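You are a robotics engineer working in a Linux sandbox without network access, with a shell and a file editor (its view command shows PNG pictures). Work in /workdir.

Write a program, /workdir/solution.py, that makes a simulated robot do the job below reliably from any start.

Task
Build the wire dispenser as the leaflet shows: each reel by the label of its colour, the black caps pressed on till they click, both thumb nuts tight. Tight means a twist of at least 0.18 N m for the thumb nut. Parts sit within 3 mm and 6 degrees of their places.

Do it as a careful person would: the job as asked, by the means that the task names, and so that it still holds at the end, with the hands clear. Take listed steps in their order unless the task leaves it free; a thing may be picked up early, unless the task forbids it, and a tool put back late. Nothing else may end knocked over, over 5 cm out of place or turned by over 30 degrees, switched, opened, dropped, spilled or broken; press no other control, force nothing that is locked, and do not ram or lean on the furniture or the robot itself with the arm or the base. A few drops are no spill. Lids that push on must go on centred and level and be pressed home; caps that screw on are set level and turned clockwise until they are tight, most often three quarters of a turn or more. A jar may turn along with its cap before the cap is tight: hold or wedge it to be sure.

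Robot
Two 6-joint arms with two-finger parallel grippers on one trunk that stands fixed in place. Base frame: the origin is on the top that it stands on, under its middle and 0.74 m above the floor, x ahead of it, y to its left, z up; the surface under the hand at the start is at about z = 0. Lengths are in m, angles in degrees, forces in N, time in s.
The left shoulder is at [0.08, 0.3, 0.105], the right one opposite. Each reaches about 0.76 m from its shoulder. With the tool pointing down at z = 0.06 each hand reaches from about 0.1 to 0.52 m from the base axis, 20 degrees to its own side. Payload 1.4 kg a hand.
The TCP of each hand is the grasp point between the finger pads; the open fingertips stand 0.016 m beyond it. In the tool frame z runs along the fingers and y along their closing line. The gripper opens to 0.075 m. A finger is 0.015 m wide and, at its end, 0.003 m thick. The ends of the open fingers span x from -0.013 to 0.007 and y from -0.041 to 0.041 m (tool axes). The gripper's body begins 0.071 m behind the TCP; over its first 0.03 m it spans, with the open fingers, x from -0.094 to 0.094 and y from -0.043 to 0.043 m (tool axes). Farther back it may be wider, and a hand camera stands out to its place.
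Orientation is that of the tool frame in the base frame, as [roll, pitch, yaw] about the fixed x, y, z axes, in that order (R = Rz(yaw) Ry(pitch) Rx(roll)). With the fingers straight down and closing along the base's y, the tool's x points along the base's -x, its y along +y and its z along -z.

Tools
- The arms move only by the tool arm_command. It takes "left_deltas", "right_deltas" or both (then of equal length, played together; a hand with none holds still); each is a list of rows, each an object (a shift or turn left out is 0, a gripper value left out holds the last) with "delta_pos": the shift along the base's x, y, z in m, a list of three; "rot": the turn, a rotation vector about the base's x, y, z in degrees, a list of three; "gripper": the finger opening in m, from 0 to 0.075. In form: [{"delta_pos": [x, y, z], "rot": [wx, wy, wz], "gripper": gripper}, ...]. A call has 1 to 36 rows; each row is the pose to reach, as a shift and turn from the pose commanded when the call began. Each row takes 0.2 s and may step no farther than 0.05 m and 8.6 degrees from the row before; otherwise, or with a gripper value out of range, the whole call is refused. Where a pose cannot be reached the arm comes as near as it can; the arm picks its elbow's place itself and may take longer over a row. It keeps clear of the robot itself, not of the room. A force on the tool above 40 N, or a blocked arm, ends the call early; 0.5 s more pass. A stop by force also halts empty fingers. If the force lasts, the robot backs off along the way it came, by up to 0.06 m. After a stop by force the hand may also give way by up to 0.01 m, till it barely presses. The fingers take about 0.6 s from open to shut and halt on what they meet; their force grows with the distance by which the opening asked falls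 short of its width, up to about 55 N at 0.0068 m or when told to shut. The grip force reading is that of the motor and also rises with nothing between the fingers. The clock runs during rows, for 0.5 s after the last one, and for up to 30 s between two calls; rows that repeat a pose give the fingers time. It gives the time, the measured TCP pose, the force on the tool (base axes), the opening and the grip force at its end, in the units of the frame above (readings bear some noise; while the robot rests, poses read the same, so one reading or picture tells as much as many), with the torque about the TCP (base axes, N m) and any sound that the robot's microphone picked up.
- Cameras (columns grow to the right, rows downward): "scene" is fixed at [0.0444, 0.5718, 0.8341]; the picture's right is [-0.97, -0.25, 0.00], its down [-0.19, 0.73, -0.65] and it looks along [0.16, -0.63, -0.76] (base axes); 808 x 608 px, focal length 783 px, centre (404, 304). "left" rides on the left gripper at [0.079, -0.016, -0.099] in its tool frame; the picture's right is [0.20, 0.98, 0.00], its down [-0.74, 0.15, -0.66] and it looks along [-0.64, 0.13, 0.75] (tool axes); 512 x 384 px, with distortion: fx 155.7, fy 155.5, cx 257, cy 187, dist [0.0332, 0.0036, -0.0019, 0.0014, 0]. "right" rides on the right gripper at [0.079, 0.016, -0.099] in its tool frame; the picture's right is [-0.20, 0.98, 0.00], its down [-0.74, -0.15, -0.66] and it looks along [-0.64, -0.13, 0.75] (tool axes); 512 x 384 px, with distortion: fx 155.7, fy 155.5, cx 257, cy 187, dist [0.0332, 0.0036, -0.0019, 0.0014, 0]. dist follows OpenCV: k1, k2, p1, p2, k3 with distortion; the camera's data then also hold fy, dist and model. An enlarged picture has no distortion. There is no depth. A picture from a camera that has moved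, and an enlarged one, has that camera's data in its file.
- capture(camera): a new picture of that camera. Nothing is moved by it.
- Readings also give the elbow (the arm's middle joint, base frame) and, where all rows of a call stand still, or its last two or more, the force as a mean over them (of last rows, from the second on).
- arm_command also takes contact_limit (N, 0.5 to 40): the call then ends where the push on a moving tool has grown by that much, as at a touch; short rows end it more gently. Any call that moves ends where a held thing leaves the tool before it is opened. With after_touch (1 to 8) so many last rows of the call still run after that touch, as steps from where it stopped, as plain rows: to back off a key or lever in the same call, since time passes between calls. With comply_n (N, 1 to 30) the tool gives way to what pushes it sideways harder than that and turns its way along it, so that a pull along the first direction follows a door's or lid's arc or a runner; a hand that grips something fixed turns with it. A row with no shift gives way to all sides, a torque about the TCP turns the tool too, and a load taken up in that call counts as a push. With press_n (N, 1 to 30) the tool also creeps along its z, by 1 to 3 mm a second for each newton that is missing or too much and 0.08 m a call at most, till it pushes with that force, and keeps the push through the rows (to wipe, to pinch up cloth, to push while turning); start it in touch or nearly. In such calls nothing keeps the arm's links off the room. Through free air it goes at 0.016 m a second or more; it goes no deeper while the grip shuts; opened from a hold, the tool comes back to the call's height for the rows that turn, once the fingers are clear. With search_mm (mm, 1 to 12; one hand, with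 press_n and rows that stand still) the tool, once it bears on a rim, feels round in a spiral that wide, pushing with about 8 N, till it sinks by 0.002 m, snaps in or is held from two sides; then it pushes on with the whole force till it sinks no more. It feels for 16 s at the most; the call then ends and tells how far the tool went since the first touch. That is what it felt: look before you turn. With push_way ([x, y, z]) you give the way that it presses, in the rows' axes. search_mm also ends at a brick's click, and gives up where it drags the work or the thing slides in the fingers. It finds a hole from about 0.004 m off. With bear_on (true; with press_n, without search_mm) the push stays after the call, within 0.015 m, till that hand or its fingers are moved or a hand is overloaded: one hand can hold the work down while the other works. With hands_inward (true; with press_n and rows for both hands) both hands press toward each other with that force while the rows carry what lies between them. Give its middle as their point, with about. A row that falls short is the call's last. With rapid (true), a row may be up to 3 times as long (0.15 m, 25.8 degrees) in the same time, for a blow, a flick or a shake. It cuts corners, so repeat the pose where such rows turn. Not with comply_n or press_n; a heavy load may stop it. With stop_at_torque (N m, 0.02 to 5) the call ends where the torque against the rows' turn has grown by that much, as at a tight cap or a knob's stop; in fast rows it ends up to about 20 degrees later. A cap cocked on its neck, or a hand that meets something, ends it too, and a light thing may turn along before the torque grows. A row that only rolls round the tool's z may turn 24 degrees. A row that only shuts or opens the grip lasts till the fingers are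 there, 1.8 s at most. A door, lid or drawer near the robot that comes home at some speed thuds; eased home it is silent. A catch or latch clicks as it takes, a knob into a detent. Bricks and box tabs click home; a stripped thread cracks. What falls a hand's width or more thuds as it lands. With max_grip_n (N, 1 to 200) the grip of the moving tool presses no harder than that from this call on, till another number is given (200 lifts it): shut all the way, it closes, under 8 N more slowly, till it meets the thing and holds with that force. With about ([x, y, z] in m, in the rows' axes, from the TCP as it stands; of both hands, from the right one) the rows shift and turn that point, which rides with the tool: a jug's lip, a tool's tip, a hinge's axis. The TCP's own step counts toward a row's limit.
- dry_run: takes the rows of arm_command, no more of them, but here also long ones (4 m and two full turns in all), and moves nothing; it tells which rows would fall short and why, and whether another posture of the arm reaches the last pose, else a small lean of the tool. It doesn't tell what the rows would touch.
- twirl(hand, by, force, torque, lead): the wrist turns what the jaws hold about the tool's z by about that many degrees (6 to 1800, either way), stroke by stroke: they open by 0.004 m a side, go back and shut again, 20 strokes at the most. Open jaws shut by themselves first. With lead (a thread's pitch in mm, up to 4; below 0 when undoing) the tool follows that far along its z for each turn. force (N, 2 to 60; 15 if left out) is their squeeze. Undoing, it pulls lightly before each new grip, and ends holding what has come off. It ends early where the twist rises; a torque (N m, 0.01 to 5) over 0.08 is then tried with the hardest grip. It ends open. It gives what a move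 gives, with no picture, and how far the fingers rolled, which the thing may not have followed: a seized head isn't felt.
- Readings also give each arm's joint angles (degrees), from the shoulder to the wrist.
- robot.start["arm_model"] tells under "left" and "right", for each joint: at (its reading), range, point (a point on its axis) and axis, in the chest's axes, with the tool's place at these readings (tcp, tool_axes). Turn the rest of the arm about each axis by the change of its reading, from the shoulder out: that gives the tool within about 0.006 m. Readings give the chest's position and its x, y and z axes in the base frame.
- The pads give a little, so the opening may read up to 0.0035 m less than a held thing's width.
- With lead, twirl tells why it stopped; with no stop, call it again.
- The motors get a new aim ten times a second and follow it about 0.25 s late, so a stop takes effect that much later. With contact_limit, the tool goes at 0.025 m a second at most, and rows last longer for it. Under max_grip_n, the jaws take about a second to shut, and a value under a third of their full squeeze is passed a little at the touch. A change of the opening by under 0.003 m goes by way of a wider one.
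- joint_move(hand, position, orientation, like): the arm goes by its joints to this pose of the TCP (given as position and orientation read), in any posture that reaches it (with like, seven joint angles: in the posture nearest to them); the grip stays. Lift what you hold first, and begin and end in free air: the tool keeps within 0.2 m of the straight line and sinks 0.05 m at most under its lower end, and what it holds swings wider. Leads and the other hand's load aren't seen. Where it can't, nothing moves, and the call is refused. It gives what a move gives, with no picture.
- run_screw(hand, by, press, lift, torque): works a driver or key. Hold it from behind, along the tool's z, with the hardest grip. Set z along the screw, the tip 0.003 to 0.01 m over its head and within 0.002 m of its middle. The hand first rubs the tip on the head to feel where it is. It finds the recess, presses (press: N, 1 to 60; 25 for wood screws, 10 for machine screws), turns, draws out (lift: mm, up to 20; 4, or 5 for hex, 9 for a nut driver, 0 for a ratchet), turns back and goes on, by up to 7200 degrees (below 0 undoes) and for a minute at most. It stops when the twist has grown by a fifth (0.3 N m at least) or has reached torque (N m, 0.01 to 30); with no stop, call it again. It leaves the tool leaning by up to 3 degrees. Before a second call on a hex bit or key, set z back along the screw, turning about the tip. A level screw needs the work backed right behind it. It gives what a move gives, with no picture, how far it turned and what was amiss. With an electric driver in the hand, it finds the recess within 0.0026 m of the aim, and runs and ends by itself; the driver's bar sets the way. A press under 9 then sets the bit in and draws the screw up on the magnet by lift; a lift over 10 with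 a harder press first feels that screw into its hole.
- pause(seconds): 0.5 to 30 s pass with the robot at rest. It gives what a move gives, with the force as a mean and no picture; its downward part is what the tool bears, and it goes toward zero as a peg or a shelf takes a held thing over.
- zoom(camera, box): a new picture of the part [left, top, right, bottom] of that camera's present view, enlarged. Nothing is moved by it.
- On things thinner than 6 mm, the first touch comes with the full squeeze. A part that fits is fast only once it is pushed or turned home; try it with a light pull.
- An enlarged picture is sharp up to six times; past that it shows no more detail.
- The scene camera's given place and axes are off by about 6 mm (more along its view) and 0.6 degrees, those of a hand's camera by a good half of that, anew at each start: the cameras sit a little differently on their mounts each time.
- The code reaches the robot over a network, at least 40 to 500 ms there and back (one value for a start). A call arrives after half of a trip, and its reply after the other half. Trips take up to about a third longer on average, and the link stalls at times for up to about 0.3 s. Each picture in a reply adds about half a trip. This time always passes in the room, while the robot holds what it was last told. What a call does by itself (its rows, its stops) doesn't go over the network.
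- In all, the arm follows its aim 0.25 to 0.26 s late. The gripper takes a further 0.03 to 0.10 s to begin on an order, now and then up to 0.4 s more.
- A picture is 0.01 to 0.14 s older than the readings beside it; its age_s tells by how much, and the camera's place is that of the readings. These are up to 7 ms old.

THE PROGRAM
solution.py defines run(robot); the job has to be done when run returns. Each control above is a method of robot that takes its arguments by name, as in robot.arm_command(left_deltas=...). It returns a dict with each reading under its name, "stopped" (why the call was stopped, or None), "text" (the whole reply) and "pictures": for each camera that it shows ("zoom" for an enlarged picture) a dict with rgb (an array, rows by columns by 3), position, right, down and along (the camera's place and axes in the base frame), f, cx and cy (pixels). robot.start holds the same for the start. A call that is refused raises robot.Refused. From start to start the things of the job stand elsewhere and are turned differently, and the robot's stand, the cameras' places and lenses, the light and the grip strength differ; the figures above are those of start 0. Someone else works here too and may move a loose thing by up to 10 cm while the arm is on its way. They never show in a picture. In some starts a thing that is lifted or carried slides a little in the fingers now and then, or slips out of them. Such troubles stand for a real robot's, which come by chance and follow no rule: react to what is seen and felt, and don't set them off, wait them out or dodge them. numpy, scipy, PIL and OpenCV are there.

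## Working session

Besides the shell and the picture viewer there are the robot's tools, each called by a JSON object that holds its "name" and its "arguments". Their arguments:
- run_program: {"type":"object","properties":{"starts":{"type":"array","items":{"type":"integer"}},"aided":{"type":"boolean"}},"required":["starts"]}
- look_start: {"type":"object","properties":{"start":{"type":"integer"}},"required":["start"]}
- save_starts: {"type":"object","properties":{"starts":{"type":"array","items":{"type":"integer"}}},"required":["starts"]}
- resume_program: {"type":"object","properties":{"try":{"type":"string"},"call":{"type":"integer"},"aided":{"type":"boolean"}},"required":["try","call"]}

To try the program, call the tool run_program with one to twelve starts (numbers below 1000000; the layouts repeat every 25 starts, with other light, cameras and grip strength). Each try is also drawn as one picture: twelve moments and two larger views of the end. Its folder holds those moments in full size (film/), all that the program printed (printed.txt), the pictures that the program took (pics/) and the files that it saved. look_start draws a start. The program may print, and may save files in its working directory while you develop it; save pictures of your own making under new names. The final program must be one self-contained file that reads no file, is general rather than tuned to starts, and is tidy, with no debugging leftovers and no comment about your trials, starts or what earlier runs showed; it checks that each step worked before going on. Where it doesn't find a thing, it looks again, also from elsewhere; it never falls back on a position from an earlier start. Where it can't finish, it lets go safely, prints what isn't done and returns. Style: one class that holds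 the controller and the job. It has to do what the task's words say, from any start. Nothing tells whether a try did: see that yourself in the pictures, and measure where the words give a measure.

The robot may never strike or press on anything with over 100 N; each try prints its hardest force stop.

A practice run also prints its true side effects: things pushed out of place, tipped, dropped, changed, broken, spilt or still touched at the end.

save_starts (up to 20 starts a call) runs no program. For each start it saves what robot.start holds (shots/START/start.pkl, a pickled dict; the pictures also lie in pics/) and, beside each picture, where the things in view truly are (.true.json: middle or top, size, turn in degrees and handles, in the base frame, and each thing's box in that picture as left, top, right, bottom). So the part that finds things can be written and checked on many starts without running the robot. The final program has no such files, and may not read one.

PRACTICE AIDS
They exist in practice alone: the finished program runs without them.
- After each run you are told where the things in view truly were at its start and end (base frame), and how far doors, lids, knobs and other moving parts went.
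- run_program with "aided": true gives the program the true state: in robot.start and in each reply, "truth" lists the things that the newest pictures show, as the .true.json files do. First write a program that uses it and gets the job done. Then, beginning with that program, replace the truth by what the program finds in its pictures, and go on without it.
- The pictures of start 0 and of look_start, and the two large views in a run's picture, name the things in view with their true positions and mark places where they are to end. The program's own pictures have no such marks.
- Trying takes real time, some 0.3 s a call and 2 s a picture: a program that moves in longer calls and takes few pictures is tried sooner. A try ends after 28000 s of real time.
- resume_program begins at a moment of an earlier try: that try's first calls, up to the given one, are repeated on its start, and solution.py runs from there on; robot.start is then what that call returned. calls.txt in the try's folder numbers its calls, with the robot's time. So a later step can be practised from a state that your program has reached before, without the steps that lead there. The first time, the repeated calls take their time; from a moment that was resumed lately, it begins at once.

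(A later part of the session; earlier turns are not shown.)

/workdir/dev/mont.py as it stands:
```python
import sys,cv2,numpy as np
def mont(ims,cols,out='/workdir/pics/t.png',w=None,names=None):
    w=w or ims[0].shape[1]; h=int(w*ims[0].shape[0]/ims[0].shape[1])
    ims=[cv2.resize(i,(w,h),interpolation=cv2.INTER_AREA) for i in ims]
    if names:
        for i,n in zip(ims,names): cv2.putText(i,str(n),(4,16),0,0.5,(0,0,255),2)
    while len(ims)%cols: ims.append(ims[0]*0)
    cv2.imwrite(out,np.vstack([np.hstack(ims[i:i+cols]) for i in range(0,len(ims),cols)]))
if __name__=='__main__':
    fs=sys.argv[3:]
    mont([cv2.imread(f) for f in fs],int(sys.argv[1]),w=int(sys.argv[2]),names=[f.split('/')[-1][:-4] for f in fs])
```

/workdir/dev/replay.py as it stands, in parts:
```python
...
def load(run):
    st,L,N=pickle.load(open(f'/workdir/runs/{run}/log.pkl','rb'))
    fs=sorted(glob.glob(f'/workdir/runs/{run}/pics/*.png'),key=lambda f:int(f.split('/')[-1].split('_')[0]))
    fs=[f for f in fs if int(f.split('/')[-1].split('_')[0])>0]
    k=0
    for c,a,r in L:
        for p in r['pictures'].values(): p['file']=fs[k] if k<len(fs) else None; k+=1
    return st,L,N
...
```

```bash
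cd /workdir && sed -n 1,290p src/e_job.py
```

```text
    # ------------------------------------------------------------ the map of the table

    def note_bare_table(self, camera, view):
        eye = view.pose[:3, 3]
        steep = np.linalg.norm(MAP[..., :2] - eye[:2], axis=-1) < 1.7 * eye[2]
        bare = (likeness(BARE_TABLE, top_view(view, MAP), self.tables[camera]) > 0.6) & steep
        self.bare |= cv2.morphologyEx(bare.astype(np.uint8), cv2.MORPH_OPEN, np.ones((3, 3))) > 0

    def over_base(self, points, margin=0.0):
        return (np.abs(place(np.linalg.inv(self.base), points)[..., :2]) < np.add(BASE_HALF, margin)).all(-1)

    def relief(self):
        """How high the dispenser, as far as it is built, stands on each cell of the map."""
        relief = self.over_base(MAP, 0.003) * self.base[2, 3]
        for points, radius, top in ((SPINDLES, 0.006, SPINDLE_TOP), (PINS, 0.004, PIN_TOP), (STUDS, 0.008, COLLAR_TOP), (STUDS, 0.004, STUD_TOP)):
            for point in place(self.base, [(x, y, top) for x, y in points]):
                relief[np.linalg.norm(MAP[..., :2] - point[:2], axis=-1) < radius] = point[2]
        return np.max([relief] + [covers(part.kind, part.pose, MAP, 0.001) * top_of(part) for part in self.fitted], 0)

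    def heights(self, ignored=None):
        """How high things may stand on each cell of the map, leaving out one part."""
        heights = np.where(self.bare, 0.0, 0.03)
        rise = np.zeros(MAP.shape[1])
        for row in np.flatnonzero(MAP[:, 0, 0] > self.base[0, 3] + 0.135):      # a leaflet leans there
            rise = np.where(self.bare[row], 0, rise + 1.9 * MAP_STEP)
            heights[row] = np.maximum(heights[row], np.minimum(rise, 0.25))
        heights[self.over_base(MAP, 0.003)] = 0
        for part in self.loose:
            if part.score > 0.75 and part is not ignored:
                heights = np.maximum(heights, covers(part.kind, part.pose, MAP, 0.001) * top_of(part))
        if ignored is not None:
            heights[covers(ignored.kind, ignored.pose, MAP, 0.008) & ~self.over_base(MAP)] = 0
        return np.maximum(heights, self.relief()).astype(np.float32)

    def crowding(self, ignored=None):
        """A function that tells how badly points of the hand would run into things, or graze them."""
        heights = self.heights(ignored)
        layers = [(weight, cv2.dilate(heights, cv2.getStructuringElement(cv2.MORPH_ELLIPSE, (size, size))))
                  for weight, size in ((60, 3), (6, 7), (2, 11))]

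        def cost(points):
            cells = np.clip(np.round((points - MAP[0, 0])[:, :2] / MAP_STEP), 0, np.subtract(heights.shape, 1)).astype(int)
            return sum(weight * np.linalg.norm(np.clip(layer[cells[:, 0], cells[:, 1]] - points[:, 2], 0, 0.015)) for weight, layer in layers)

        return cost

    def spot(self, camera, view, kind, centre, half):
        """The parts of one kind that a view shows loose: on the table or, after a fall, on the dispenser."""
        floors, relief, found = {0.0, kind.rest, BASE_TOP}, None, []
        if kind.name in self.fallen and self.over_base(np.r_[centre[:2], 0], max(half)):
            floors, relief = floors | {round(top_of(part), 3) for part in self.fitted if part.kind.radius > 0.015}, self.relief()
        for floor in floors:
            for part in spot_parts(view, self.tables[camera], kind, centre, half, floor, 0.003 if kind.length else 0.002):
                if floor > BASE_TOP:
                    rests = abs(relief[covers(kind, part.pose, MAP, -0.003)].max(initial=0) - floor) < 0.002
                else:
                    rests = self.over_base(part.pose[:3, 3]) == (floor == BASE_TOP)
                if rests and not self.is_fitted(part, view):
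                    found.append(part)
        return sorted(found, key=lambda part: -part.score)

    def is_fitted(self, part, view):
        """Whether what the view shows as this part is one that is already in its place."""
        eye = view.pose[:3, 3]
        ray = place(part.pose, UP * part.kind.middle) - eye
        return any(done.kind.name == part.kind.name
                   and covers(done.kind, done.pose, eye + ray * (done.pose[2, 3] + done.kind.middle - eye[2]) / ray[2], 0.003)
                   for done in self.fitted)

    def remember(self, parts):
        for part in parts:
            twins = [known for known in self.loose if known.kind.name == part.kind.name and covers(part.kind, known.pose, part.pose[:3, 3], 0.005)]
            if all(part.score > twin.score for twin in twins):
                self.loose = [known for known in self.loose if not any(known is twin for twin in twins)] + [part]

    def forget(self, part):
        self.loose = [known for known in self.loose if known is not part]

    def scan_tile(self, camera, tile, kinds):
        view = self.look(camera, box_corners(frame((*tile, 0)), np.add(TILE_HALF, max(extent(kind)[0] for kind in kinds) + 0.005), 0.03))
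        self.note_bare_table(camera, view)
        for kind in kinds:
            parts = self.spot(camera, view, kind, tile, TILE_HALF)
            for part in parts:
                part.score -= 0.2 * sum(decoy.kind.name == kind.name and covers(kind, decoy.pose, part.pose[:3, 3], 0.005) for decoy in self.decoys)
            self.remember(parts)

    def survey(self):
        """Lists the loose parts afresh with the scene camera."""
        for hand in HANDS:
            self.park(hand)
        self.loose = []
        if self.tables["scene"] is not None:
            for tile in TILES:
                self.scan_tile("scene", tile, KINDS)
        trace("survey", *[f"\n   {kind.name}: " + " ".join(f"{p.score:.2f}@{p.pose[0, 3]:.3f},{p.pose[1, 3]:.3f}" for p in sorted(self.loose, key=lambda p: -p.score) if p.kind is kind and p.score > 0.55) for kind in KINDS])

    def note_fall(self, kind):
        self.fallen.add(kind.name)
        self.survey()

    def search(self, kind):
        """Looks ever more widely for a kind of part; after each look it yields the score that will then do."""
        yield 0.78
        for least in (0.62, 0.45):
            self.survey()
            yield least
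            for hand in HANDS if kind.name in self.fallen else ():
                for pose in self.calibration_poses(hand)[:3]:
                    self.travel(hand, pose, FULL_OPENING)
                    self.scan_tile(hand, self.base[:2, 3], [kind])
                    yield least
            for tile in sorted(TILES, key=lambda tile: self.bare[(np.abs(MAP[..., :2] - tile) < TILE_HALF).all(-1)].mean() + (tile[0] > 0.5)):
                self.scan_tile(self.look_over(np.array(tile)), tile, [kind])
                yield least

    def likeliest(self, kind, least):
        parts = [part for part in self.loose if part.kind.name == kind.name and part.score > least]
        return [part for part in parts if part.score > min(max(other.score for other in parts) - 0.1, 0.78)]

    # ------------------------------------------------------------ planning

    def grasps_at(self, kind, pose, opening, crowding):
        """Ways to have a part between the fingers at this pose, each with a cost; reach is not checked."""
        points, grasps = hand_points(opening), []
        for hand, lean in itertools.product(HANDS, LEANS):
            if distance_of(self.arms[hand], pose[:3, 3]) > 0.52 + 0.004 * lean:
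                continue
            azimuth = azimuth_of(self.arms[hand], pose[:3, 3])
            for swing in wrapped(yaw_of(pose) + np.array([0, 180]) - azimuth) if kind.length else np.arange(-105, 106, 15):
                tool = grasp_pose(kind, pose[:3, 3], azimuth + swing, lean)
                cost = crowding(place(tool, points)) + ((lean - 8) / 50) ** 2 + (swing / 220) ** 2
                grasps.append(SimpleNamespace(hand=hand, lean=lean, swing=swing, heading=azimuth + swing, pose=tool, cost=cost))
        return sorted(grasps, key=lambda grasp: grasp.cost)

    def placings(self, step):
        """For each hand and lean that can do a step, the best way to hold the part on its seat."""
        best, kind, seat = {}, step.kind, self.base @ step.seat
        for grasp in self.grasps_at(kind, seat, 2 * kind.radius + 0.004, self.crowding()):
            arm, poses = self.arms[grasp.hand], [raised(grasp.pose, up) for up in (step.rise + 0.018, 0)]
            if kind is NUT:
                poses += swept(grasp.pose, seat[:3, 3], -2 * STROKE, 6)
            suits = -20 <= grasp.lean <= 36 if kind is not NUT else grasp.swing == STROKE and abs(grasp.lean) <= 20
            if suits and (grasp.hand, grasp.lean) not in best and all(
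                    reaches(arm, outwards(arm, pose, 0.006)) and clearance(arm, pose, kind.opening) > 0.012 for pose in poses):
                best[grasp.hand, grasp.lean] = grasp
        if not best:
            raise RuntimeError(f"the place of the {kind.name} is out of reach")
        least = min(grasp.cost for grasp in best.values())
        return {key: grasp for key, grasp in best.items() if grasp.cost < least + 0.6}

    def approach(self, hand, kind, pose):
        """Where the hand looks at a part from, and where it then starts down on it."""
        arm, low = self.arms[hand], raised(pose, kind.height - kind.tip_height + 0.005)
        highs = [outwards(arm, raised(low, 0.036 - min(kind.height, 0.02)), out / 100) for out in (0, 1, -1, 2, -2, 3, -3, 4, 6)]
        return next((high for high in highs if clearance(arm, raised(high, 0.006), kind.opening) > 0.012), highs[-1]), low

    def plan_grasp(self, part, placings):
        """The best grasp that the robot can take; one that needs setting the part down again costs more."""
        kind, best, least = part.kind, None, min(placing.cost for placing in placings.values())
        grasps = self.grasps_at(kind, part.pose, kind.opening, self.crowding(part))
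        for grasp in grasps:
            placing = placings.get((grasp.hand, grasp.lean))
            grasp.cost += 0.8 if placing is None else placing.cost - least
            grasp.cost += 0.3 * sum(failed.hand == grasp.hand and abs(wrapped(failed.heading - grasp.heading, 180)) < 25 for failed in part.failures)
        for grasp in sorted(grasps, key=lambda grasp: grasp.cost):
            if best is not None and grasp.cost > best.cost:
                break
            arm = self.arms[grasp.hand]
            room = min(clearance(arm, raised(grasp.pose, up), kind.opening) for up in (0, kind.height + 0.008))
            if room > -0.008 and reaches(arm, self.approach(grasp.hand, kind, grasp.pose)[0]):
                grasp.cost += 130 * max(0.014 - room, 0)
                best = grasp if best is None or grasp.cost < best.cost else best
        return best

    # ------------------------------------------------------------ picking up and setting down

    def measure_loose(self, hand, part):
        """Fits a loose part in a close view and notes how it lies; tells whether it is really there."""
        view = self.look(hand, box_corners(part.pose, extent(part.kind) + 0.008, part.kind.height))
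        fit = recognise(view, part.kind.name, part.pose)
        trace("loose", fit.kind.name, round(fit.share, 2), (fit.pose[:3, 3] * 1000).round(1), ((fit.pose - part.pose)[:3, 3] * 1000).round(1), "lying" if fit.kind.lying else "up" if fit.kind is UPRIGHT[fit.kind.name] else "inverted", round(yaw_of(fit.pose), 1))
        if fit.share > 0.55:
            part.kind, part.pose, part.score = fit.kind, fit.pose, 1.0
        return fit.share > 0.55

    def relocate(self, hand, part):
        """Finds the part under the hand camera, where it was or nearby; tells whether that worked."""
        view, where = self.look(hand), part.pose[:3, 3]
        self.note_bare_table(hand, view)
        others = [known for known in self.loose if known.kind.name == part.kind.name and known is not part and known.score > 0.78]
        seen = self.spot(hand, view, UPRIGHT[part.kind.name], where, (0.11, 0.11))
        seen = [new for new in seen if not any(covers(part.kind, other.pose, new.pose[:3, 3], 0.003) for other in others)]
        for new in sorted(seen, key=lambda new: 2 * min(np.linalg.norm(new.pose[:2, 3] - where[:2]), 0.05) - new.score)[:2]:
            if self.measure_loose(hand, new):
                part.kind, part.pose, part.score = new.kind, new.pose, new.score
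                return True
        return False

    def pick_up(self, parts, placings):
        """One try at picking up one of these parts, first of all one that lies on the base."""
        plans = [(part, self.plan_grasp(part, placings)) for part in parts]
        part, grasp = min(plans, key=lambda plan: np.inf if plan[1] is None else plan[1].cost - 9 * self.over_base(plan[0].pose[:3, 3]))
        for _ in range(3):
            if grasp is None:
                break
            trace("pick", part.kind.name, part.pose[:3, 3].round(3), grasp.hand, round(grasp.heading), grasp.lean, round(grasp.cost, 2), "direct" if (grasp.hand, grasp.lean) in placings else "relay")
            expected = part.pose
            self.travel(grasp.hand, self.approach(grasp.hand, part.kind, grasp.pose)[0], part.kind.opening)
            if not self.relocate(grasp.hand, part):
                break
            earlier, grasp = grasp, self.plan_grasp(part, placings)
            if grasp is not None and grasp.hand == earlier.hand and np.linalg.norm(part.pose[:2, 3] - expected[:2, 3]) < 0.03:
                return self.take(part, grasp)
        self.forget(part)
        self.decoys.append(part)

    def take(self, part, grasp):
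        kind, hand = part.kind, grasp.hand
        high, low = self.approach(hand, kind, grasp.pose)
        self.move(hand, *([high] if angle_between(self.tool(hand), low) > 6 else []), low, stride=0.02, exact=True)
        if self.measure_loose(hand, part) and part.kind is kind and self.close_on(part, grasp):
            self.forget(part)
        else:
            part.failures.append(grasp)
        self.move(hand, low, high, stride=0.015)

    def close_on(self, part, grasp):
        """Lowers the open fingers round a part and shuts them; tells whether it is now self.held."""
        kind, hand = part.kind, grasp.hand
        heading = grasp.heading + (wrapped(yaw_of(part.pose) - grasp.heading, 180) if kind.length else 0)
        pose = grasp_pose(kind, part.pose[:3, 3], heading, grasp.lean)
        if self.settle(hand, self.approach(hand, kind, pose)[1], 0.001, 2):
            for _ in range(3):
                self.move(hand, pose, stride=0.008)
                trace("    down", (self.miss(hand, pose) * 1000).round(1))
                if not 0.001 < self.miss(hand, pose)[2] < 0.005:
                    break
        if np.all(np.abs(self.miss(hand, pose)) < [0.004, 0.004, 0.003]):
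            grip = np.linalg.inv(self.tool(hand)) @ level_frame(part.pose[:3, 3], heading)
            self.held = SimpleNamespace(kind=kind, hand=hand, lean=grasp.lean, grip=frame((0, -grip[1, 3], 0)) @ grip)
            self.grip(hand, 0)
        trace("take", round(grasp.heading), grasp.lean, self.opening(hand), self.reading[hand + "_ft_force"])
        if self.lost_grip():
            self.held = None
            self.grip(hand, kind.opening)
        return self.held is not None

    def lost_grip(self):
        held = self.held
        return held is not None and not -0.005 < self.opening(held.hand) - 2 * held.kind.radius < 0.0015

    def let_go(self, lift):
        """Opens the fingers a little and draws them up off the part."""
        held, self.held = self.held, None
        self.grip(held.hand, 2 * held.kind.radius + 0.006)
        pose = raised(self.tool(held.hand), lift)
        self.move(held.hand, pose if reaches(self.arms[held.hand], pose) else self.overhead(held.hand, pose, 0), stride=0.012)

    def free_spot(self, hands, swings, leans):
        """A spot of free table and a heading for the held part, with room for these leans of the hand.

        If it can be, the spot is one that one of the given hands reaches with ease.
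        """
        kind, arm = self.held.kind, self.arms[self.held.hand]
        crowding, points, best = self.crowding(), hand_points(kind.opening), (np.inf, None, None)
        room = cv2.distanceTransform((self.heights() == 0).astype(np.uint8), cv2.DIST_L2, 5)[::6, ::6].ravel() * MAP_STEP - extent(kind)[0]
        spots = MAP[::6, ::6].reshape(-1, 3)
        strain = np.min([np.abs(distance_of(self.arms[hand], spots) - 0.31) for hand in hands], 0)
        costs = 4 * np.maximum(strain - 0.05, 0) - 12 * np.minimum(room, 0.045) + 0.3 * np.linalg.norm(spots - self.tool(self.held.hand)[:3, 3], axis=1)
        usable = (room > 0.012) & (spots[:, 0] > 0.13) & (spots[:, 0] < 0.5) & (np.abs(spots[:, 1]) < 0.55) & (distance_of(arm, spots) > 0.2)
        for index, swing in itertools.product(sorted(np.flatnonzero(usable), key=costs.item), swings):
            if costs[index] >= best[0]:
                break
            heading = azimuth_of(arm, spots[index]) + swing
            poses = [grasp_pose(kind, spots[index], heading, lean) for lean in leans]
            cost = costs[index] + sum(crowding(place(raised(pose, 0.002), points)) for pose in poses)
            if cost < best[0] and all(clearance(arm, raised(pose, up), kind.opening) > 0.015 for pose in poses for up in (0, 0.04)):
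                best = cost, spots[index], heading
        if best[1] is None:
            raise RuntimeError(f"there is no room to set the {kind.name} down")
        trace("aside", np.round(best[0], 2), best[1].round(3), round(best[2]))
        return best[1:]

    def carrying(self, spot, heading, height):
        """The tool pose that has the held part this high over a spot."""
        rotation = tool_rotation(heading, self.held.lean)
        return frame(spot + UP * height - rotation @ self.held.grip[:3, 3], rotation)

    def set_aside(self, hands, swings=(0, -40, 40), leans=()):
```

```bash
cd /workdir && sed -n 291,561p src/e_job.py; cat dev/probe9.py
```

```text
        """Carries the held part to free table; returns it as it then lies, or None if it fell."""
        spot, heading = self.free_spot(hands, swings, (self.held.lean, *leans))
        self.travel(self.held.hand, self.carrying(spot, heading, 0.02))
        if not self.lost_grip():
            self.measure_held()
        return self.set_down(spot, heading)

    def set_down(self, spot, heading):
        held = self.held
        if not self.lost_grip():
            self.move(held.hand, self.carrying(spot, heading, 0.005), stride=0.008)
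        if self.lost_grip():
            return None
        self.press(held.hand, 3, 7)
        part = loose_part(held.kind, level_frame(place(self.tool(held.hand), held.grip[:3, 3]) * [1, 1, 0], heading))
        self.remember([part])
        self.let_go(held.kind.height + 0.015)
        return part

    def roll(self, hand, part, heading):
        """Gives a part on free table a quarter turn, far side up; returns it as it then lies, or None."""
        spot = part.pose[:3, 3] * [1, 1, 0]
        self.take(part, SimpleNamespace(hand=hand, lean=ROLL[0], heading=heading, pose=grasp_pose(part.kind, spot, heading, ROLL[0])))
        held = self.held
        if held is None or self.lost_grip():
            return None
        self.measure_held()
        rolled = (UPRIGHT if held.kind.lying else LYING)[held.kind.name]
        held.grip = held.grip @ frame(UP * held.kind.middle, turn([0, np.pi / 2, 0])) @ frame(-UP * rolled.middle)
        held.kind, held.lean = rolled, ROLL[1]
        self.move(hand, self.carrying(spot, heading, 0.02), stride=0.015, exact=True)
        return self.set_down(spot, heading)

    def set_upright(self):
        """Takes the held part, which has fallen over, to free table and rolls it the right way up there."""
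        hand = self.held.hand
        part = self.set_aside({hand}, (-75, 75, -90, 90), ROLL)
        for _ in range(4):
            if part is not None and part.kind is not UPRIGHT[part.kind.name]:
                part = self.roll(hand, part, yaw_of(part.pose))

    def fetch(self, step):
        """Gets the step's part into a hand that can fit it, by way of the table if need be."""
        kind, placings = step.kind, self.placings(step)
        search = self.search(kind)
        least = next(search)
        for _ in range(14):
            while not self.likeliest(kind, least):
                least = next(search, None)
                if least is None:
                    raise RuntimeError(f"no loose {kind.name} was found")
            self.pick_up(self.likeliest(kind, least), placings)
            if self.held is not None and not self.lost_grip():
                if self.held.kind is not kind:
                    self.set_upright()
                elif (self.held.hand, self.held.lean) in placings:
                    return placings[self.held.hand, self.held.lean]
                else:
                    self.set_aside({hand for hand, _ in placings})
            if self.lost_grip():
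                trace("LOST", kind.name)
                self.let_go(0.01)
                self.note_fall(kind)
        raise RuntimeError(f"no {kind.name} could be picked up")

    # ------------------------------------------------------------ fitting

    def measure_held(self):
        """Updates how the held part sits in the fingers; tells whether it was seen well."""
        held, kind = self.held, self.held.kind
        view = self.look(held.hand, box_corners(self.tool(held.hand) @ held.grip, extent(kind) + 0.005, kind.height))
        view.pose = self.arms[held.hand].mount

        def behind_fingers(points):
            return (np.abs(points[:, 1]) > 0.8 * kind.radius) & (points[:, 0] < 0.012) & (points[:, 0] > -0.09)

        fit = locate_part(view, kind, held.grip, [0.003, 0.001, 0.003, 0.015, 0.1, 0.015], behind_fingers)
        trace("held", round(fit.share, 2), 0, (fit.pose[:3, 3] * 1000).round(1), ((fit.pose - held.grip)[:3, 3] * 1000).round(1), round(angle_between(fit.pose, held.grip), 1))
        if fit.share > 0.5:
            held.grip = fit.pose
        return fit.share > 0.5

    def seen_seat(self, hand, step):
        """The step's seat as the hand camera sees it just now, for the arm's present readings."""
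        near = self.base @ frame((min(step.seat[0, 3], 0) / 2 - 0.005, step.seat[1, 3] * 0.8, 0))
        views = [self.look(hand, box_corners(near, (0.035, 0.07), 0)), self.look(hand)]
        fit = self.sight_base(hand, views)
        drift = self.camera_pose(hand) @ np.linalg.inv(views[0].pose)
        return drift @ (self.base if fit is None else fit.pose) @ step.seat

    def sight_seat(self, step):
        """How far the held part's seat lies from it, and the tool pose that would put it there."""
        held = self.held
        self.measure_held()
        seat, tool = self.seen_seat(held.hand, step), self.tool(held.hand)
        part = tool @ held.grip
        upright, error = np.cross(part[:3, 2], seat[:3, 2]), seat[:3, 3] - part[:3, 3]
        if held.kind.length:
            upright = upright + UP * np.radians(wrapped(yaw_of(seat) - yaw_of(part), 180))
        elif np.linalg.norm(upright) < np.radians(2.5):
            upright = np.zeros(3)
        seated = nudged(tool, np.r_[error, upright], part[:3, 3])
        if not reaches(self.arms[held.hand], raised(seated, step.rise + 0.005)):
            seated = frame(error) @ tool
        trace("line", (error * 1000).round(1), np.degrees(upright).round(1), self.reading[held.hand + "_ft_force"])
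        return SimpleNamespace(height=-error[2], aside=np.linalg.norm(error[:2]) + held.kind.length / 2 * abs(upright[2]), pose=seated)

    def line_up(self, step):
        """Brings the held part's hole just over its post."""
        for tries_left in range(5, -1, -1):
            sight = self.sight_seat(step)
            if self.lost_grip() or not tries_left or (sight.aside < 0.0008 and sight.height < step.rise + 0.007):
                return sight
            self.settle(self.held.hand, raised(sight.pose, step.rise + 0.004), 0.0005)

    def press(self, hand, force, rows=6, **options):
        down = self.read_pose(hand)[:3, :3] @ self.tool(hand)[:3, :3].T @ -UP
        return self.call("arm_command", **{hand + "_deltas": [{}] * rows}, press_n=force, push_way=down.tolist(), **options)

    def slide_on(self, step, height):
        """Pushes the held part down its post, feeling for the way where it catches; tells whether it went."""
        hand = self.held.hand
        self.press(hand, 5, int(np.clip(height / 0.002, 0, 30)) + 5)
        for tries_left in range(2, -1, -1):
            sight = None if self.lost_grip() else self.sight_seat(step)
            home = sight is not None and sight.height < step.slack and sight.aside < step.play
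            if home or self.lost_grip() or not tries_left:
                return home
            self.press(hand, 8, search_mm=5)

    def put_on(self, step):
        """Gets the held part on its post, lifting it off again where it will not go; tells whether it went."""
        for _ in range(3):
            sight = None if self.lost_grip() else self.line_up(step)
            if self.lost_grip():
                return False
            if self.slide_on(step, sight.height):
                return True
            self.move(self.held.hand, raised(sight.pose, step.rise + 0.008), stride=0.01)
        return False

    def press_cap(self):
        """Presses the held cap ever harder till it clicks."""
        self.grip(self.held.hand, 0, 200)
        for force in (12, 18, 24):
            if not self.clicked and not self.lost_grip():
                self.press(self.held.hand, force, 8)

    def screw_on(self, step):
        """Turns the held nut down its stud; tells whether two strokes in a row were stopped by its twist."""
        hand, stops = self.held.hand, 0
        seat = self.seen_seat(hand, step)[:3, 3]
        start = grasp_pose(NUT, seat + UP * 0.001, azimuth_of(self.arms[hand], seat) + STROKE, self.held.lean)
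        for _ in range(18):
            self.grip(hand, 0, NUT_GRIP)
            if self.lost_grip():
                break
            reply = self.move(hand, *swept(self.tool(hand), seat, -2 * STROKE, 30), stop_at_torque=NUT_TORQUE)
            stops = stops + 1 if "torque grew" in reply["text"] else 0
            trace("  stroke", round(yaw_of(self.tool(hand))), (place(self.tool(hand), FINGERTIP) - seat).round(4) * 1000, self.reading[hand + "_moment"], self.reading[hand + "_ft_force"], self.opening(hand))
            if stops == 2 or self.lost_grip():
                break
            self.grip(hand, NUT.opening)
            back = (yaw_of(start) - yaw_of(self.tool(hand)) + 20) % 360 - 20
            self.move(hand, *swept(start, seat, -back, int(abs(back) / 7) + 1)[::-1], start)
            self.settle(hand, start, 0.0015)
        return stops == 2

    def make_fast(self, step):
        """Presses a cap home or tightens a nut; tells whether the part needs no more of that."""
        holding = self.held is not None and not self.lost_grip()
        if step.kind is CAP:
            if holding:
                self.press_cap()
            return self.clicked
        return step.kind is not NUT or (holding and self.screw_on(step))

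    def inspect(self, step, placing):
        """The part that is on the step's post, with its height over the seat; None if there is none."""
        kind, hand = step.kind, placing.hand
        for second_look in (False, True):
            if second_look or np.linalg.norm(self.miss(hand, placing.pose)[:2]) > 0.02:
                self.travel(hand, raised(placing.pose, step.rise + 0.02), FULL_OPENING)
            seat = self.seen_seat(hand, step)
            view = self.look(hand, box_corners(seat, extent(kind) + 0.006, kind.height + step.rise * second_look))
            fits = [fit_part([view], kind, raised(seat, up), [0.0005, 0.0005, 0.004, 0.02, 0.02, 0.02])
                    for up in np.arange(0, step.rise + 0.002 if second_look else 0.005, 0.004)]
            fit = max(fits, key=lambda fit: fit.share)
            trace("seated", kind.name, round(fit.share, 2), ((fit.pose - seat)[:3, 3] * 1000).round(1), np.degrees(fit.step[3:]).round(1))
            if fit.share > 0.55:
                return SimpleNamespace(kind=kind, pose=fit.pose, height=(fit.pose - seat)[2, 3])
        return None

    def finish(self, step, placing):
        """Works the part home and lets go; tells whether it is then seen in its place, or lost."""
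        for _ in range(4):
            fast = self.make_fast(step)
            if self.held is not None:
                self.let_go(step.kind.height + 0.012)
            part = self.inspect(step, placing)
            if part is None or (fast and part.height < 0.0024):
                return part is not None
            self.grip(placing.hand, step.kind.opening)
            if self.close_on(part, placing):
                self.slide_on(step, part.height)
        raise RuntimeError(f"the {step.kind.name} will not go home")

    def fit(self, step):
        """Does one step of the leaflet, afresh where the part is lost or will not go on."""
        for _ in range(6):
            placing = self.fetch(step)
            self.clicked = False
            self.travel(placing.hand, raised(placing.pose, step.rise + 0.01))
            if not self.put_on(step) and not self.lost_grip():
                self.set_aside({placing.hand})
                if self.held is None:
                    continue
            if self.finish(step, placing):
                self.fitted.append(SimpleNamespace(kind=step.kind, pose=self.base @ step.seat))
                return
            trace("LOST", step.kind.name)
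            self.note_fall(step.kind)
        raise RuntimeError(f"the {step.kind.name} would not go on")

    # ------------------------------------------------------------ the job

    def steps(self):
        """The leaflet's steps.

        rise is how far the post stands over the seat; slack and play are how far over the seat and
        beside it a part may rest that is on its post but not yet fast.
        """
        def step(kind, point, height, post_top, yaw=0, slack=0.004, play=0.004):
            return SimpleNamespace(kind=kind, seat=level_frame((*point, height), yaw), rise=post_top - height, slack=slack, play=play)

        return ([step(WASHER, point, 0, SPINDLE_TOP) for point in SPINDLES]
                + [step(REELS[colour], point, WASHER.height, SPINDLE_TOP) for colour, point in zip(self.labels, SPINDLES)]
                + [step(CAP, point, SPINDLE_SHOULDER, SPINDLE_TOP, slack=0.006) for point in SPINDLES]
                + [step(ROLLER, point, 0, PIN_TOP) for point in PINS]
                + [step(GUARD, np.mean(STUDS, 0), COLLAR_TOP, STUD_TOP, yaw=90)]
                + [step(NUT, point, COLLAR_TOP + GUARD.height, STUD_TOP, slack=0.0085, play=0.002) for point in STUDS])

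    def build(self):
        self.get_bearings()
        for step in self.steps():
            trace("=====", step.kind.name, step.seat[:2, 3], self.reading["time"])
            self.fit(step)

    def put_away(self):
        """Sets down whatever is still in a hand."""
        if self.held is not None and not self.lost_grip():
            self.set_aside(HANDS)

    def withdraw(self):
        if self.held is not None:
            self.let_go(0.03)
        for hand in HANDS:
            self.park(hand)

    def work(self):
        for stage in (self.build, self.put_away, self.withdraw):
            try:
                stage()
            except (RuntimeError, np.linalg.LinAlgError, self.robot.Refused) as trouble:
                print(f"Stopped: {trouble}.")
        undone = [step.kind.name for step in self.steps()[len(self.fitted):]]
        print("Not fitted: " + ", ".join(undone) + "." if undone else "The wire dispenser is built.")


def run(robot):
    DispenserBuilder(robot).work()

def _probe(robot):
    b=DispenserBuilder(robot); b.get_bearings()
    rng=np.random.default_rng(int(abs(b.base[1,3])*1e6))
    _search=b.search
    def search(kind):
        for k,least in enumerate(_search(kind)):
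            if kind.name in b.fallen and k>7:
                if least>.5:
                    b.survey(); yield .45
                    for hand in HANDS:
                        b.travel(hand,b.calibration_poses(hand)[0],FULL_OPENING); b.scan_tile(hand,b.base[:2,3],[kind]); yield .45
                return
            yield least
    b.search=search
    _fetch=b.fetch; state={}
    def fetch(step):
        placing=_fetch(step)
        if state.get('drop'):
            state['drop']=False
            hand=placing.hand; here=b.tool(hand); goal=raised(placing.pose,step.rise+.01)
            pts=[here[:3,3]+(goal[:3,3]-here[:3,3])*s for s in np.linspace(0,.97,40)]
            pts=[p for p in pts if b.over_base(p,.005)] or [goal[:3,3]]
            p=pts[rng.integers(len(pts))]+np.r_[rng.normal(0,.008,2),0]
            b.travel(hand,b.overhead(hand,frame(np.r_[p[:2],0],goal[:3,:3]),.09))
            if not b.lost_grip():
                b.held=None; b.grip(hand,step.kind.opening+.004)
            b.held=None
            trace('DROPPED',step.kind.name,(np.linalg.inv(b.base)@b.tool(hand))[:3,3].round(3))
            b.move(hand,b.overhead(hand,raised(b.tool(hand),.03),.1))
            box=box_corners(b.base,np.add(BASE_HALF,.03),0)
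            b.look(hand,box); note(what='drop',name=step.kind.name,fitted=list(b.fitted),hand=hand)
            b.note_fall(step.kind)
            b.look('scene',box); note(what='dropscene',name=step.kind.name)
            trace('TRUTH',[((place(np.linalg.inv(b.base),t['centre'])*1000).round().tolist(),t.get('tilt')) for t in _LOG[-1][2].get('truth') or [] if step.kind.name[-3:]==t['name'][-3:] and ('reel' not in t['name'] or step.kind.name[:3] in t['name'])])
            placing=_fetch(step)
            trace('RECOVERED',step.kind.name)
        return placing
    b.fetch=fetch
    steps=b.steps()
    for k,step in enumerate(steps):
        if b.reading['time']>2100: break
        last=k+1==len(steps) or steps[k+1].kind is not step.kind
        state['drop']=rng.random()<(.45 if 'reel' in step.kind.name else .65)
        trace("=====",step.kind.name,step.seat[:2,3],b.reading["time"])
        try: b.fit(step)
        except RuntimeError as e:
            trace('FAILED',step.kind.name,e)
            try:
                b.put_away()
                if b.held is not None: b.let_go(.03)
            except RuntimeError: break
    b.withdraw()
_run=_probe
```

```bash
cd /workdir && for s in 46 47 48 49 50 51 52 53 54 56; do echo "--- $s"; grep -E "DROPPED|TRUTH|RECOVERED|FAILED|Trace|Error" runs/021_start$s/printed.txt | cut -c1-210 | sed 's/\.0//g'; done
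```

```text
--- 46
[115] DROPPED felt washer [04  056 091]
[135] TRUTH [([40, 54, 9], 14), ([46, 86, 4], 0), ([99, 228, -14], 0)]
[145] RECOVERED felt washer
[249] FAILED felt washer no loose felt washer was found
[810] DROPPED green reel [036 097 09 ]
[829] TRUTH [([-94, 430, 10], 90)]
[888] FAILED green reel no loose green reel was found
--- 47
[156] DROPPED felt washer [091 0.113 086]
[176] TRUTH [([44, 1, 4], 0), ([43, 86, 4], 0), ([97, 116, -1], 49)]
[237] FAILED felt washer no loose felt washer was found
[248] DROPPED blue reel [038 0.108 092]
[268] TRUTH [([-8, 194, -2], 178)]
[288] RECOVERED blue reel
[318] DROPPED green reel [006 0.136 09 ]
[338] TRUTH [([4, 213, -3], 180)]
[348] RECOVERED green reel
[464] DROPPED black cap [-022  02   09 ]
[484] TRUTH [([-175, -27, -10], 0), ([-22, 19, 8], 0), ([-65, -151, -10], 0)]
[494] RECOVERED black cap
[554] DROPPED black cap [-011 -0.126  089]
[573] TRUTH [([45, 1, 47], 0), ([44, 86, 47], 0), ([-12, -121, 8], 0)]
[582] RECOVERED black cap
[668] DROPPED nylon roller [-01  -0.104  09 ]
[687] TRUTH [([-67, 29, 7], 0), ([-9, -100, 7], 0), ([-44, 0, 7], 0)]
[696] RECOVERED nylon roller
--- 48
[112] DROPPED felt washer [013 092 091]
[131] TRUTH [([-222, 190, -14], 0), ([49, 77, 4], 0), ([17, 83, 9], 14)]
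[141] RECOVERED felt washer
[238] FAILED felt washer no loose felt washer was found
[249] DROPPED blue reel [034 0.121 09 ]
[268] TRUTH [([34, 149, 6], 21)]
[335] FAILED blue reel no loose blue reel was found
[373] DROPPED green reel [09  064 091]
[393] TRUTH [([123, 52, 6], 21)]
[450] FAILED green reel no loose green reel was found
[768] FAILED red reel the red reel would not go on
[780] DROPPED black cap [-065 -019  089]
[800] TRUTH [([-85, 39, 8], 180), ([-144, -186, -10], 0), ([24, -208, -10], 0)]
[841] RECOVERED black cap
[874] DROPPED black cap [ 025 -067  091]
[894] TRUTH [([-163, 52, -7], 89), ([49, 78, 47], 0), ([24, -59, 11], 87)]
[1083] FAILED black cap no black cap could be picked up
--- 49
[120] DROPPED felt washer [054 06  09 ]
[139] TRUTH [([-237, 53, -14], 0), ([59, 48, 8], 14), ([45, 80, 4], 0)]
[152] RECOVERED felt washer
[228] FAILED felt washer no loose felt washer was found
[332] DROPPED green reel [051 035 09 ]
[351] TRUTH [([122, 48, -3], 180)]
[361] RECOVERED green reel
[396] DROPPED red reel [ 019 -038  09 ]
[415] TRUTH [([-8, -163, 6], 160)]
[475] FAILED red reel no loose red reel was found
[488] DROPPED black cap [031 061 09 ]
[507] TRUTH [([-93, -184, -10], 0), ([29, 60, 46], 0), ([75, -178, -10], 0)]
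[520] RECOVERED black cap
[557] DROPPED black cap [ 072 -0.131  091]
[576] TRUTH [([46, 80, 47], 0), ([29, 60, 46], 0), ([66, -133, 8], 0)]
[586] RECOVERED black cap
[714] FAILED black cap no black cap could be picked up
[762] DROPPED nylon roller [-081 -009  09 ]
[781] TRUTH [([-44, -3, 7], 0), ([161, -272, -11], 0), ([-80, -14, 7], 0)]
[791] RECOVERED nylon roller
[826] DROPPED nylon roller [ 023 -0.12   085]
[845] TRUTH [([-44, -3, 7], 0), ([22, -124, 7], 0), ([-68, 27, 7], 0)]
[856] RECOVERED nylon roller
--- 50
[84] DROPPED felt washer [-037  067  09 ]
[104] TRUTH [([94, 240, -14], 0), ([-28, 67, 16], 42), ([-260, 262, -14], 0)]
[114] RECOVERED felt washer
[247] FAILED felt washer no loose felt washer was found
[305] FAILED felt washer no loose felt washer was found
[429] DROPPED black cap [04  014 089]
[449] TRUTH [([-137, -213, -10], 0), ([19, -155, -10], 0), ([48, 23, 38], 0)]
[460] RECOVERED black cap
[530] DROPPED black cap [ 042 -0.104  089]
[549] TRUTH [([53, 5, 47], 0), ([51, -97, 38], 0), ([52, 90, 47], 0)]
[559] RECOVERED black cap
[636] DROPPED nylon roller [-044 -0.14   089]
[655] TRUTH [([-47, -193, -11], 180), ([-36, 4, 7], 0), ([109, -137, -11], 0)]
[664] RECOVERED nylon roller
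[756] DROPPED thumb nut [-058  004  09 ]
[776] TRUTH [([-59, 7, 28], 0), ([-36, -292, -11], 0)]
[786] RECOVERED thumb nut
--- 51
[120] DROPPED felt washer [-099 -032  091]
[140] TRUTH [([39, 97, 4], 0), ([-102, -27, -0], 59), ([-140, 280, -14], 0)]
[149] RECOVERED felt washer
[238] FAILED felt washer no loose felt washer was found
[249] DROPPED blue reel [042 0.105 09 ]
[268] TRUTH [([-4, 266, -3], 0)]
[278] RECOVERED blue reel
[362] DROPPED red reel [-005 -054  089]
[382] TRUTH [([-4, -42, 15], 0)]
[393] RECOVERED red reel
[456] DROPPED black cap [-046 -0.124  088]
[475] TRUTH [([-43, -111, 8], 0), ([40, 97, 47], 0), ([52, -218, -10], 0)]
[484] RECOVERED black cap
[513] DROPPED black cap [ 053 -0.114  09 ]
[533] TRUTH [([44, 12, 47], 0), ([40, 97, 47], 0), ([57, -222, -7], 89)]
[609] RECOVERED black cap
[639] DROPPED nylon roller [-072 -053  09 ]
[659] TRUTH [([-158, -272, -11], 0), ([27, -165, -11], 0), ([-69, -36, 7], 0)]
[669] RECOVERED nylon roller
[729] DROPPED nylon roller [-058  003  09 ]
[749] TRUTH [([-158, -272, -11], 0), ([-190, 38, -7], 90), ([-44, 8, 7], 0)]
[758] RECOVERED nylon roller
[833] DROPPED nylon roller [-084 -039  091]
[853] TRUTH [([-69, 37, 7], 0), ([-76, -80, 11], 90), ([-44, 8, 7], 0)]
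[899] RECOVERED nylon roller
[928] DROPPED guard [-005 -09   091]
[948] TRUTH [([-6, -77, 3], 0)]
[1142] RECOVERED guard
--- 52
[83] DROPPED felt washer [038 0.102 091]
[102] TRUTH [([-157, 89, -14], 0), ([9, 210, -14], 0), ([32, 155, -4], 148)]
[111] RECOVERED felt washer
[141] DROPPED felt washer [038 042 092]
[160] TRUTH [([53, 96, 4], 0), ([46, 53, 4], 0), ([32, 155, -4], 148)]
[169] RECOVERED felt washer
[251] FAILED felt washer no loose felt washer was found
[388] DROPPED black cap [ 015 -092  09 ]
[407] TRUTH [([-193, -32, -10], 0), ([-113, -139, -10], 0), ([-137, -119, -7], 89)]
[484] RECOVERED black cap
[515] DROPPED black cap [-014 -054  089]
[534] TRUTH [([-193, -32, -10], 0), ([-2, -44, 8], 0), ([52, 96, 47], 0)]
[543] RECOVERED black cap
[587] DROPPED black cap [-074 -061  088]
[606] TRUTH [([-141, -68, -10], 0), ([54, 11, 47], 0), ([52, 96, 47], 0)]
[615] RECOVERED black cap
[647] DROPPED nylon roller [-04  -089  091]
[666] TRUTH [([-162, -365, -11], 0), ([124, 35, -11], 0), ([-28, -79, 7], 0)]
[675] RECOVERED nylon roller
[705] DROPPED nylon roller [-071 -028  091]
[724] TRUTH [([-290, -126, -7], 90), ([124, 35, -11], 0), ([-34, 9, 7], 0)]
[733] RECOVERED nylon roller
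[863] FAILED nylon roller no nylon roller could be picked up
[913] DROPPED thumb nut [-073  022  089]
[933] TRUTH [([-196, 8, -11], 0), ([-20, -343, -11], 0)]
[942] RECOVERED thumb nut
--- 53
[110] DROPPED felt washer [-018  075  087]
[129] TRUTH [([50, 93, 4], 0), ([-158, -21, -14], 0), ([-13, 81, 4], 0)]
[138] RECOVERED felt washer
[166] DROPPED felt washer [ 043 -085  09 ]
[185] TRUTH [([50, 93, 4], 0), ([49, -79, 45], 45), ([52, 7, 4], 0)]
[253] FAILED felt washer no loose felt washer was found
[267] DROPPED blue reel [-004  0.129  092]
[287] TRUTH [([0, 161, 6], 21)]
[346] FAILED blue reel no loose blue reel was found
[444] DROPPED black cap [-065 -0.122  089]
[463] TRUTH [([-160, -125, -10], 0), ([-58, -114, 8], 0), ([41, -186, -10], 0)]
[473] RECOVERED black cap
[509] DROPPED black cap [ 043 -031  091]
[528] TRUTH [([-160, -125, -10], 0), ([50, 92, 47], 0), ([34, -41, 11], 87)]
[646] FAILED black cap no black cap could be picked up
[775] DROPPED nylon roller [-088  005  09 ]
[794] TRUTH [([-45, -234, -11], 0), ([-82, 13, 7], 0), ([-113, 137, -11], 0)]
[803] RECOVERED nylon roller
[833] DROPPED nylon roller [-055  01   09 ]
[852] TRUTH [([-112, 66, -7], 90), ([-37, 6, 7], 0), ([-113, 137, -11], 0)]
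[868] RECOVERED nylon roller
--- 54
[84] DROPPED felt washer [-085  0.131  09 ]
[104] TRUTH [([-85, 143, -1], 47), ([-169, 293, -14], 0), ([-142, -30, -14], 0)]
[115] RECOVERED felt washer
[144] DROPPED felt washer [-009 -007  092]
[163] TRUTH [([-85, 143, -1], 47), ([48, 97, 4], 0), ([10, -1, 4], 0)]
[172] RECOVERED felt washer
[252] FAILED felt washer no loose felt washer was found
[365] DROPPED black cap [028 047 089]
[384] TRUTH [([42, 50, 12], 32), ([-52, -201, -10], 0), ([27, -157, -10], 0)]
[410] RECOVERED black cap
[441] DROPPED black cap [ 033 -059  09 ]
[460] TRUTH [([42, 50, 12], 32), ([48, 96, 47], 0), ([-30, 32, 8], 0)]
[469] RECOVERED black cap
[624] FAILED black cap no black cap could be picked up
[636] DROPPED nylon roller [-061  026  09 ]
[655] TRUTH [([-219, -141, -11], 0), ([-7, 17, 11], 90), ([-233, -211, -11], 0)]
[664] RECOVERED nylon roller
[811] DROPPED nylon roller [-085 -01   09 ]
[830] TRUTH [([-62, 37, 7], 0), ([-81, -0, 7], 180), ([-38, 8, 7], 0)]
[839] RECOVERED nylon roller
[870] DROPPED guard [-037 -019  091]
[890] TRUTH [([4, -10, 9], 19)]
[901] RECOVERED guard
--- 56
[153] DROPPED felt washer [ 001 -032  089]
[173] TRUTH [([43, 87, 4], 0), ([4, -36, 4], 0), ([43, 2, 4], 0)]
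[184] RECOVERED felt washer
[202] DROPPED blue reel [054 0.125 093]
[221] TRUTH [([51, 166, -3], 0)]
[260] RECOVERED blue reel
[293] DROPPED green reel [083 092 089]
[313] TRUTH [([124, 85, 10], 90)]
[369] FAILED green reel no loose green reel was found
[383] DROPPED red reel [ 012 -032  088]
[403] TRUTH [([14, -23, 20], 10)]
[413] RECOVERED red reel
[450] DROPPED black cap [-033 -095  089]
[469] TRUTH [([-31, -87, 8], 0), ([-17, -187, -10], 0), ([76, -149, -10], 0)]
[489] RECOVERED black cap
[532] DROPPED black cap [ 026 -03   089]
[552] TRUTH [([44, 87, 47], 0), ([26, -26, 8], 0), ([76, -149, -10], 0)]
[562] RECOVERED black cap
[600] DROPPED black cap [ 056 -0.128  089]
[619] TRUTH [([44, 87, 47], 0), ([44, 2, 47], 0), ([58, -122, 8], 0)]
[761] FAILED black cap no black cap could be picked up
[773] DROPPED nylon roller [-079 -024  09 ]
[792] TRUTH [([-82, -19, 7], 0), ([-23, -239, -11], 0), ([-133, -151, -11], 0)]
[803] RECOVERED nylon roller
[848] DROPPED nylon roller [-086 -006  089]
[868] TRUTH [([-44, 2, 7], 0), ([-23, -239, -11], 0), ([-89, -2, 7], 0)]
[879] RECOVERED nylon roller
```

```bash
cd /workdir && cat dev/replay.py dev/t30.py dev/hook.py dev/pic.py dev/f.sh; cat dev/t65.py | head -60
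```

```text
import pickle,sys,glob,cv2,numpy as np
sys.path.insert(0,'/workdir')
np.set_printoptions(suppress=True,linewidth=200)
def load(run):
    st,L,N=pickle.load(open(f'/workdir/runs/{run}/log.pkl','rb'))
    fs=sorted(glob.glob(f'/workdir/runs/{run}/pics/*.png'),key=lambda f:int(f.split('/')[-1].split('_')[0]))
    fs=[f for f in fs if int(f.split('/')[-1].split('_')[0])>0]
    k=0
    for c,a,r in L:
        for p in r['pictures'].values(): p['file']=fs[k] if k<len(fs) else None; k+=1
    return st,L,N
def rgb(p):
    p=dict(p); p['rgb']=cv2.imread(p['file'])[...,::-1].copy(); return p
class Replay:
    def __init__(s,run): s.start,s.L,s.N=load(run); s.i=0
    def __getattr__(s,name):
        def f(**k):
            c,a,r=s.L[s.i]; s.i+=1
            assert c==name,(s.i,c,name)
            r=dict(r); r['pictures']={n:rgb(p) for n,p in r['pictures'].items()}; return r
        return f
from replay import *
import solution as S
from mont import mont
def builder(run):
    st,L,N=load(run)
    class R: start=st
    b=S.DispenserBuilder(R()); s=N[-1]
    b.arms,b.base,b.bare,b.tables,b.scene_pose,b.labels=(s[k] for k in('arms','base','bare','tables','scene','labels'))
    b.base_shape=S.base_outline(b.labels); b.L=L
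    return b
def view(b,i):
    """view of call i (1-based), with the readings of that moment"""
    c,a,r=b.L[i-1]; cam=a['camera']
    b.reading=next((x[2] for x in b.L[i-1::-1] if 'left_position' in x[2]),b.robot.start)
    p=rgb(list(r['pictures'].values())[0]); return S.make_view(p,b.camera_pose(cam,p))
if __name__=='__main__':
    b=builder('014_start29'); ims=[]
    for name,xy,z in (('guard',(.454,-.439),.018),('guard',(.455,-.48),.018),('nut',(.2675+.007,-.530),.014),('cap',(.303,-.393),.016),('cap',(.384,-.354),.016),('table',(.33,-.5),0)):
        for i in range(57,72):
            v=view(b,i); px=S.project(v,np.array([*xy,z]))
            if 20<px[0]<v.rgb.shape[1]-20 and 20<px[1]<v.rgb.shape[0]-20:
                c=S.top_view(v,S.ground_grid(xy,(.002,.002),z,.001)).reshape(-1,3); print(name,i,np.median(c,0),np.median(S.shades(c,b.tables['scene']),0).round(2)); 
                x,y=px.astype(int); ims.append(cv2.resize(cv2.getRectSubPix(v.rgb[...,::-1].astype(np.uint8),(200,150),(int(x),int(y))),(400,300))); break
    b=builder('014_start25')
    for i in (174-3,175,176,177,178,236):
        r=b.L[i-1][2]
        if r['pictures']: ims.append(cv2.resize(cv2.imread(list(r['pictures'].values())[0]['file']),(400,300)))
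    mont(ims,3)

# ---- practice logging
import pickle as _pickle, traceback as _tb, re as _re, time as _time
_ST0={}; _LOG=[]; _NOTES=[]; _PIC=[0]
_call=DispenserBuilder.call
def _logged(self,control,**k):
    r=_call(self,control,**k)
    rr=dict(r); rr['pictures']={c:{a:b for a,b in p.items() if a!='rgb'} for c,p in r['pictures'].items()}
    _LOG.append((control,k,rr))
    extra=[l for l in r['text'].split('\n') if not l.startswith(('left_','right_','chest','time','left joints','right joints','stops so far'))]
    if control not in('zoom','capture','dry_run') and (extra or r['stopped']): print(f'  #{len(_LOG)} t={r.get("time")} {control}:',str(r['stopped'])[:30],'|',' | '.join(extra)[:500])
    return r
DispenserBuilder.call=_logged
def note(**k): _NOTES.append(dict(k,call=len(_LOG)))
def trace(*a): print(f'[{len(_LOG)}]',*a)
_init=DispenserBuilder.__init__
def _init2(self,robot): _init(self,robot); _S.append(self)
_S=[]; DispenserBuilder.__init__=_init2
_run=run
def run(robot):
    np.set_printoptions(suppress=True,linewidth=200,legacy='1.25')
    try: _run(robot)
    except Exception: print(_tb.format_exc())
    finally:
        st=_ST0 or dict(robot.start)
        s=_S[0]; _NOTES.append(dict(what='state',arms=s.arms,base=s.base,bare=s.bare,tables=s.tables,scene=s.scene_pose,labels=s.labels))
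        _pickle.dump((st,_LOG,_NOTES),open('log.pkl','wb'))
        print('cpu',round(_time.process_time())); print("."*1200)
"""pic.py run call call ... : montage of the pictures taken in these calls (1-based)"""
import sys
from replay import *
from mont import mont
st,L,N=load(sys.argv[1])
ims=[];names=[]
for a in sys.argv[2:]:
    if ':' in a:
        lo,hi=map(int,a.split(':')); idx=range(lo,hi+1)
    else: idx=[int(a)]
    for i in idx:
        for p in L[i-1][2]['pictures'].values():
            ims.append(cv2.imread(p['file'])); names.append(i)
n=len(ims); cols=1 if n==1 else 2 if n<=4 else 3 if n<=9 else 4
mont([cv2.resize(i,(512,384)) if n>1 else i for i in ims],cols,w=None if cols<4 else 400,names=names)
print(n)
f () 
{ 
    grep -v '^\.\.\.\.' runs/${R:-017}_start$1/printed.txt | awk -v a=$2 -v b=$3 '{ if (match($0,/^\[[0-9]+\]/)) n=substr($0,2,RLENGTH-2)+0; else if (match($0,/^  #[0-9]+/)) n=substr($0,4,RLENGTH-3)+0; if(n>=a&&n<=b) print}' | sed 's/; the commanded pose.*//' | cut -c1-${4:-150}
}
from replay import *
R=[r for r in pickle.load(open('post.pkl','rb')) if max(v[0] for v in r[5].values())>.55]
R=[(*r[:3],'inv' if (r[0]=='017_start36' and r[2]=='thumb nut' and r[5]['inv'][0]>.9) else 'up' if r[2]=='nylon roller' and r[3]=='inv' else r[3],*r[4:]) for r in R]
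for nm,f in (('min',lambda x:x[1].min()),('mean',lambda x:x[1].mean()),('prod',lambda x:x[1].prod()),('share',lambda x:x[0])):
    d=[(f(r[5]['lying'])-max(f(v) for k,v in r[5].items() if k!='lying'),r[0][-2:],r[1],r[2][-3:],r[3]) for r in R]
    print(nm,'flat worst',[(round(x[0],2),*x[1:]) for x in sorted([x for x in d if x[-1]!='lying'])[-4:]])
    print(nm,'lying worst',[(round(x[0],2),*x[1:]) for x in sorted([x for x in d if x[-1]=='lying'])[:4]])
    d=[(f(r[5]['inv'])-f(r[5]['up']),r[0][-2:],r[1],r[2][-3:],r[3]) for r in R if 'inv' in r[5] and r[3]!='lying']
    print('   inv-up: up worst',[(round(x[0],2),*x[1:]) for x in sorted([x for x in d if x[-1]=='up'])[-2:]],'inv worst',[(round(x[0],2),*x[1:]) for x in sorted([x for x in d if x[-1]=='inv'])[:3]])
for r in R:
    if r[4]<15: print(r[0][-2:],r[1],r[2][-3:],r[3],(r[5][r[3]][2][2,3]*1000).round(1),round(r[5][r[3]][0],2),end='; ')
```

```bash
cd /workdir/dev && cat > t70.py <<'E'
from replay import *
from mont import mont
ims=[];names=[]
want={46:[0,1],47:[0],48:[0,1,2,4],49:[0,2,3],50:[0],51:[0],52:[0],53:[1,2,4],54:[0,2],56:[2,6]}
for s,ks in want.items():
    st,L,N=load(f'021_start{s}')
    D=[n for n in N if n['what']=='drop']
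    for k in ks:
        p=list(L[D[k]['call']-1][2]['pictures'].values())[0]
        ims.append(cv2.resize(cv2.imread(p['file']),(512,384))); names.append(f"{s}:{D[k]['call']}")
mont(ims,5,w=400,names=names)
st,L,N=load('021_start46'); D=[n for n in N if n['what']=='drop']
for t in L[D[0]['call']-1][2]['truth']:
    if 'washer' in t['name']: print(t)
E
python3 t70.py
```

```text
{'name': 'felt washer', 'centre': [0.417, 0.073, 0.027], 'size': [0.04, 0.038, 0.008], 'yaw': -7.0, 'tilt': 14, 'foot_top_z': [0.018, 0.036]}
{'name': 'felt washer', 'centre': [0.423, 0.105, 0.022], 'size': [0.04, 0.038, 0.008], 'yaw': 60.0, 'tilt': 0, 'foot_top_z': [0.018, 0.026]}
{'name': 'felt washer', 'centre': [0.476, 0.247, 0.004], 'size': [0.04, 0.038, 0.008], 'yaw': -79.0, 'tilt': 0, 'foot_top_z': [0.0, 0.008]}
```

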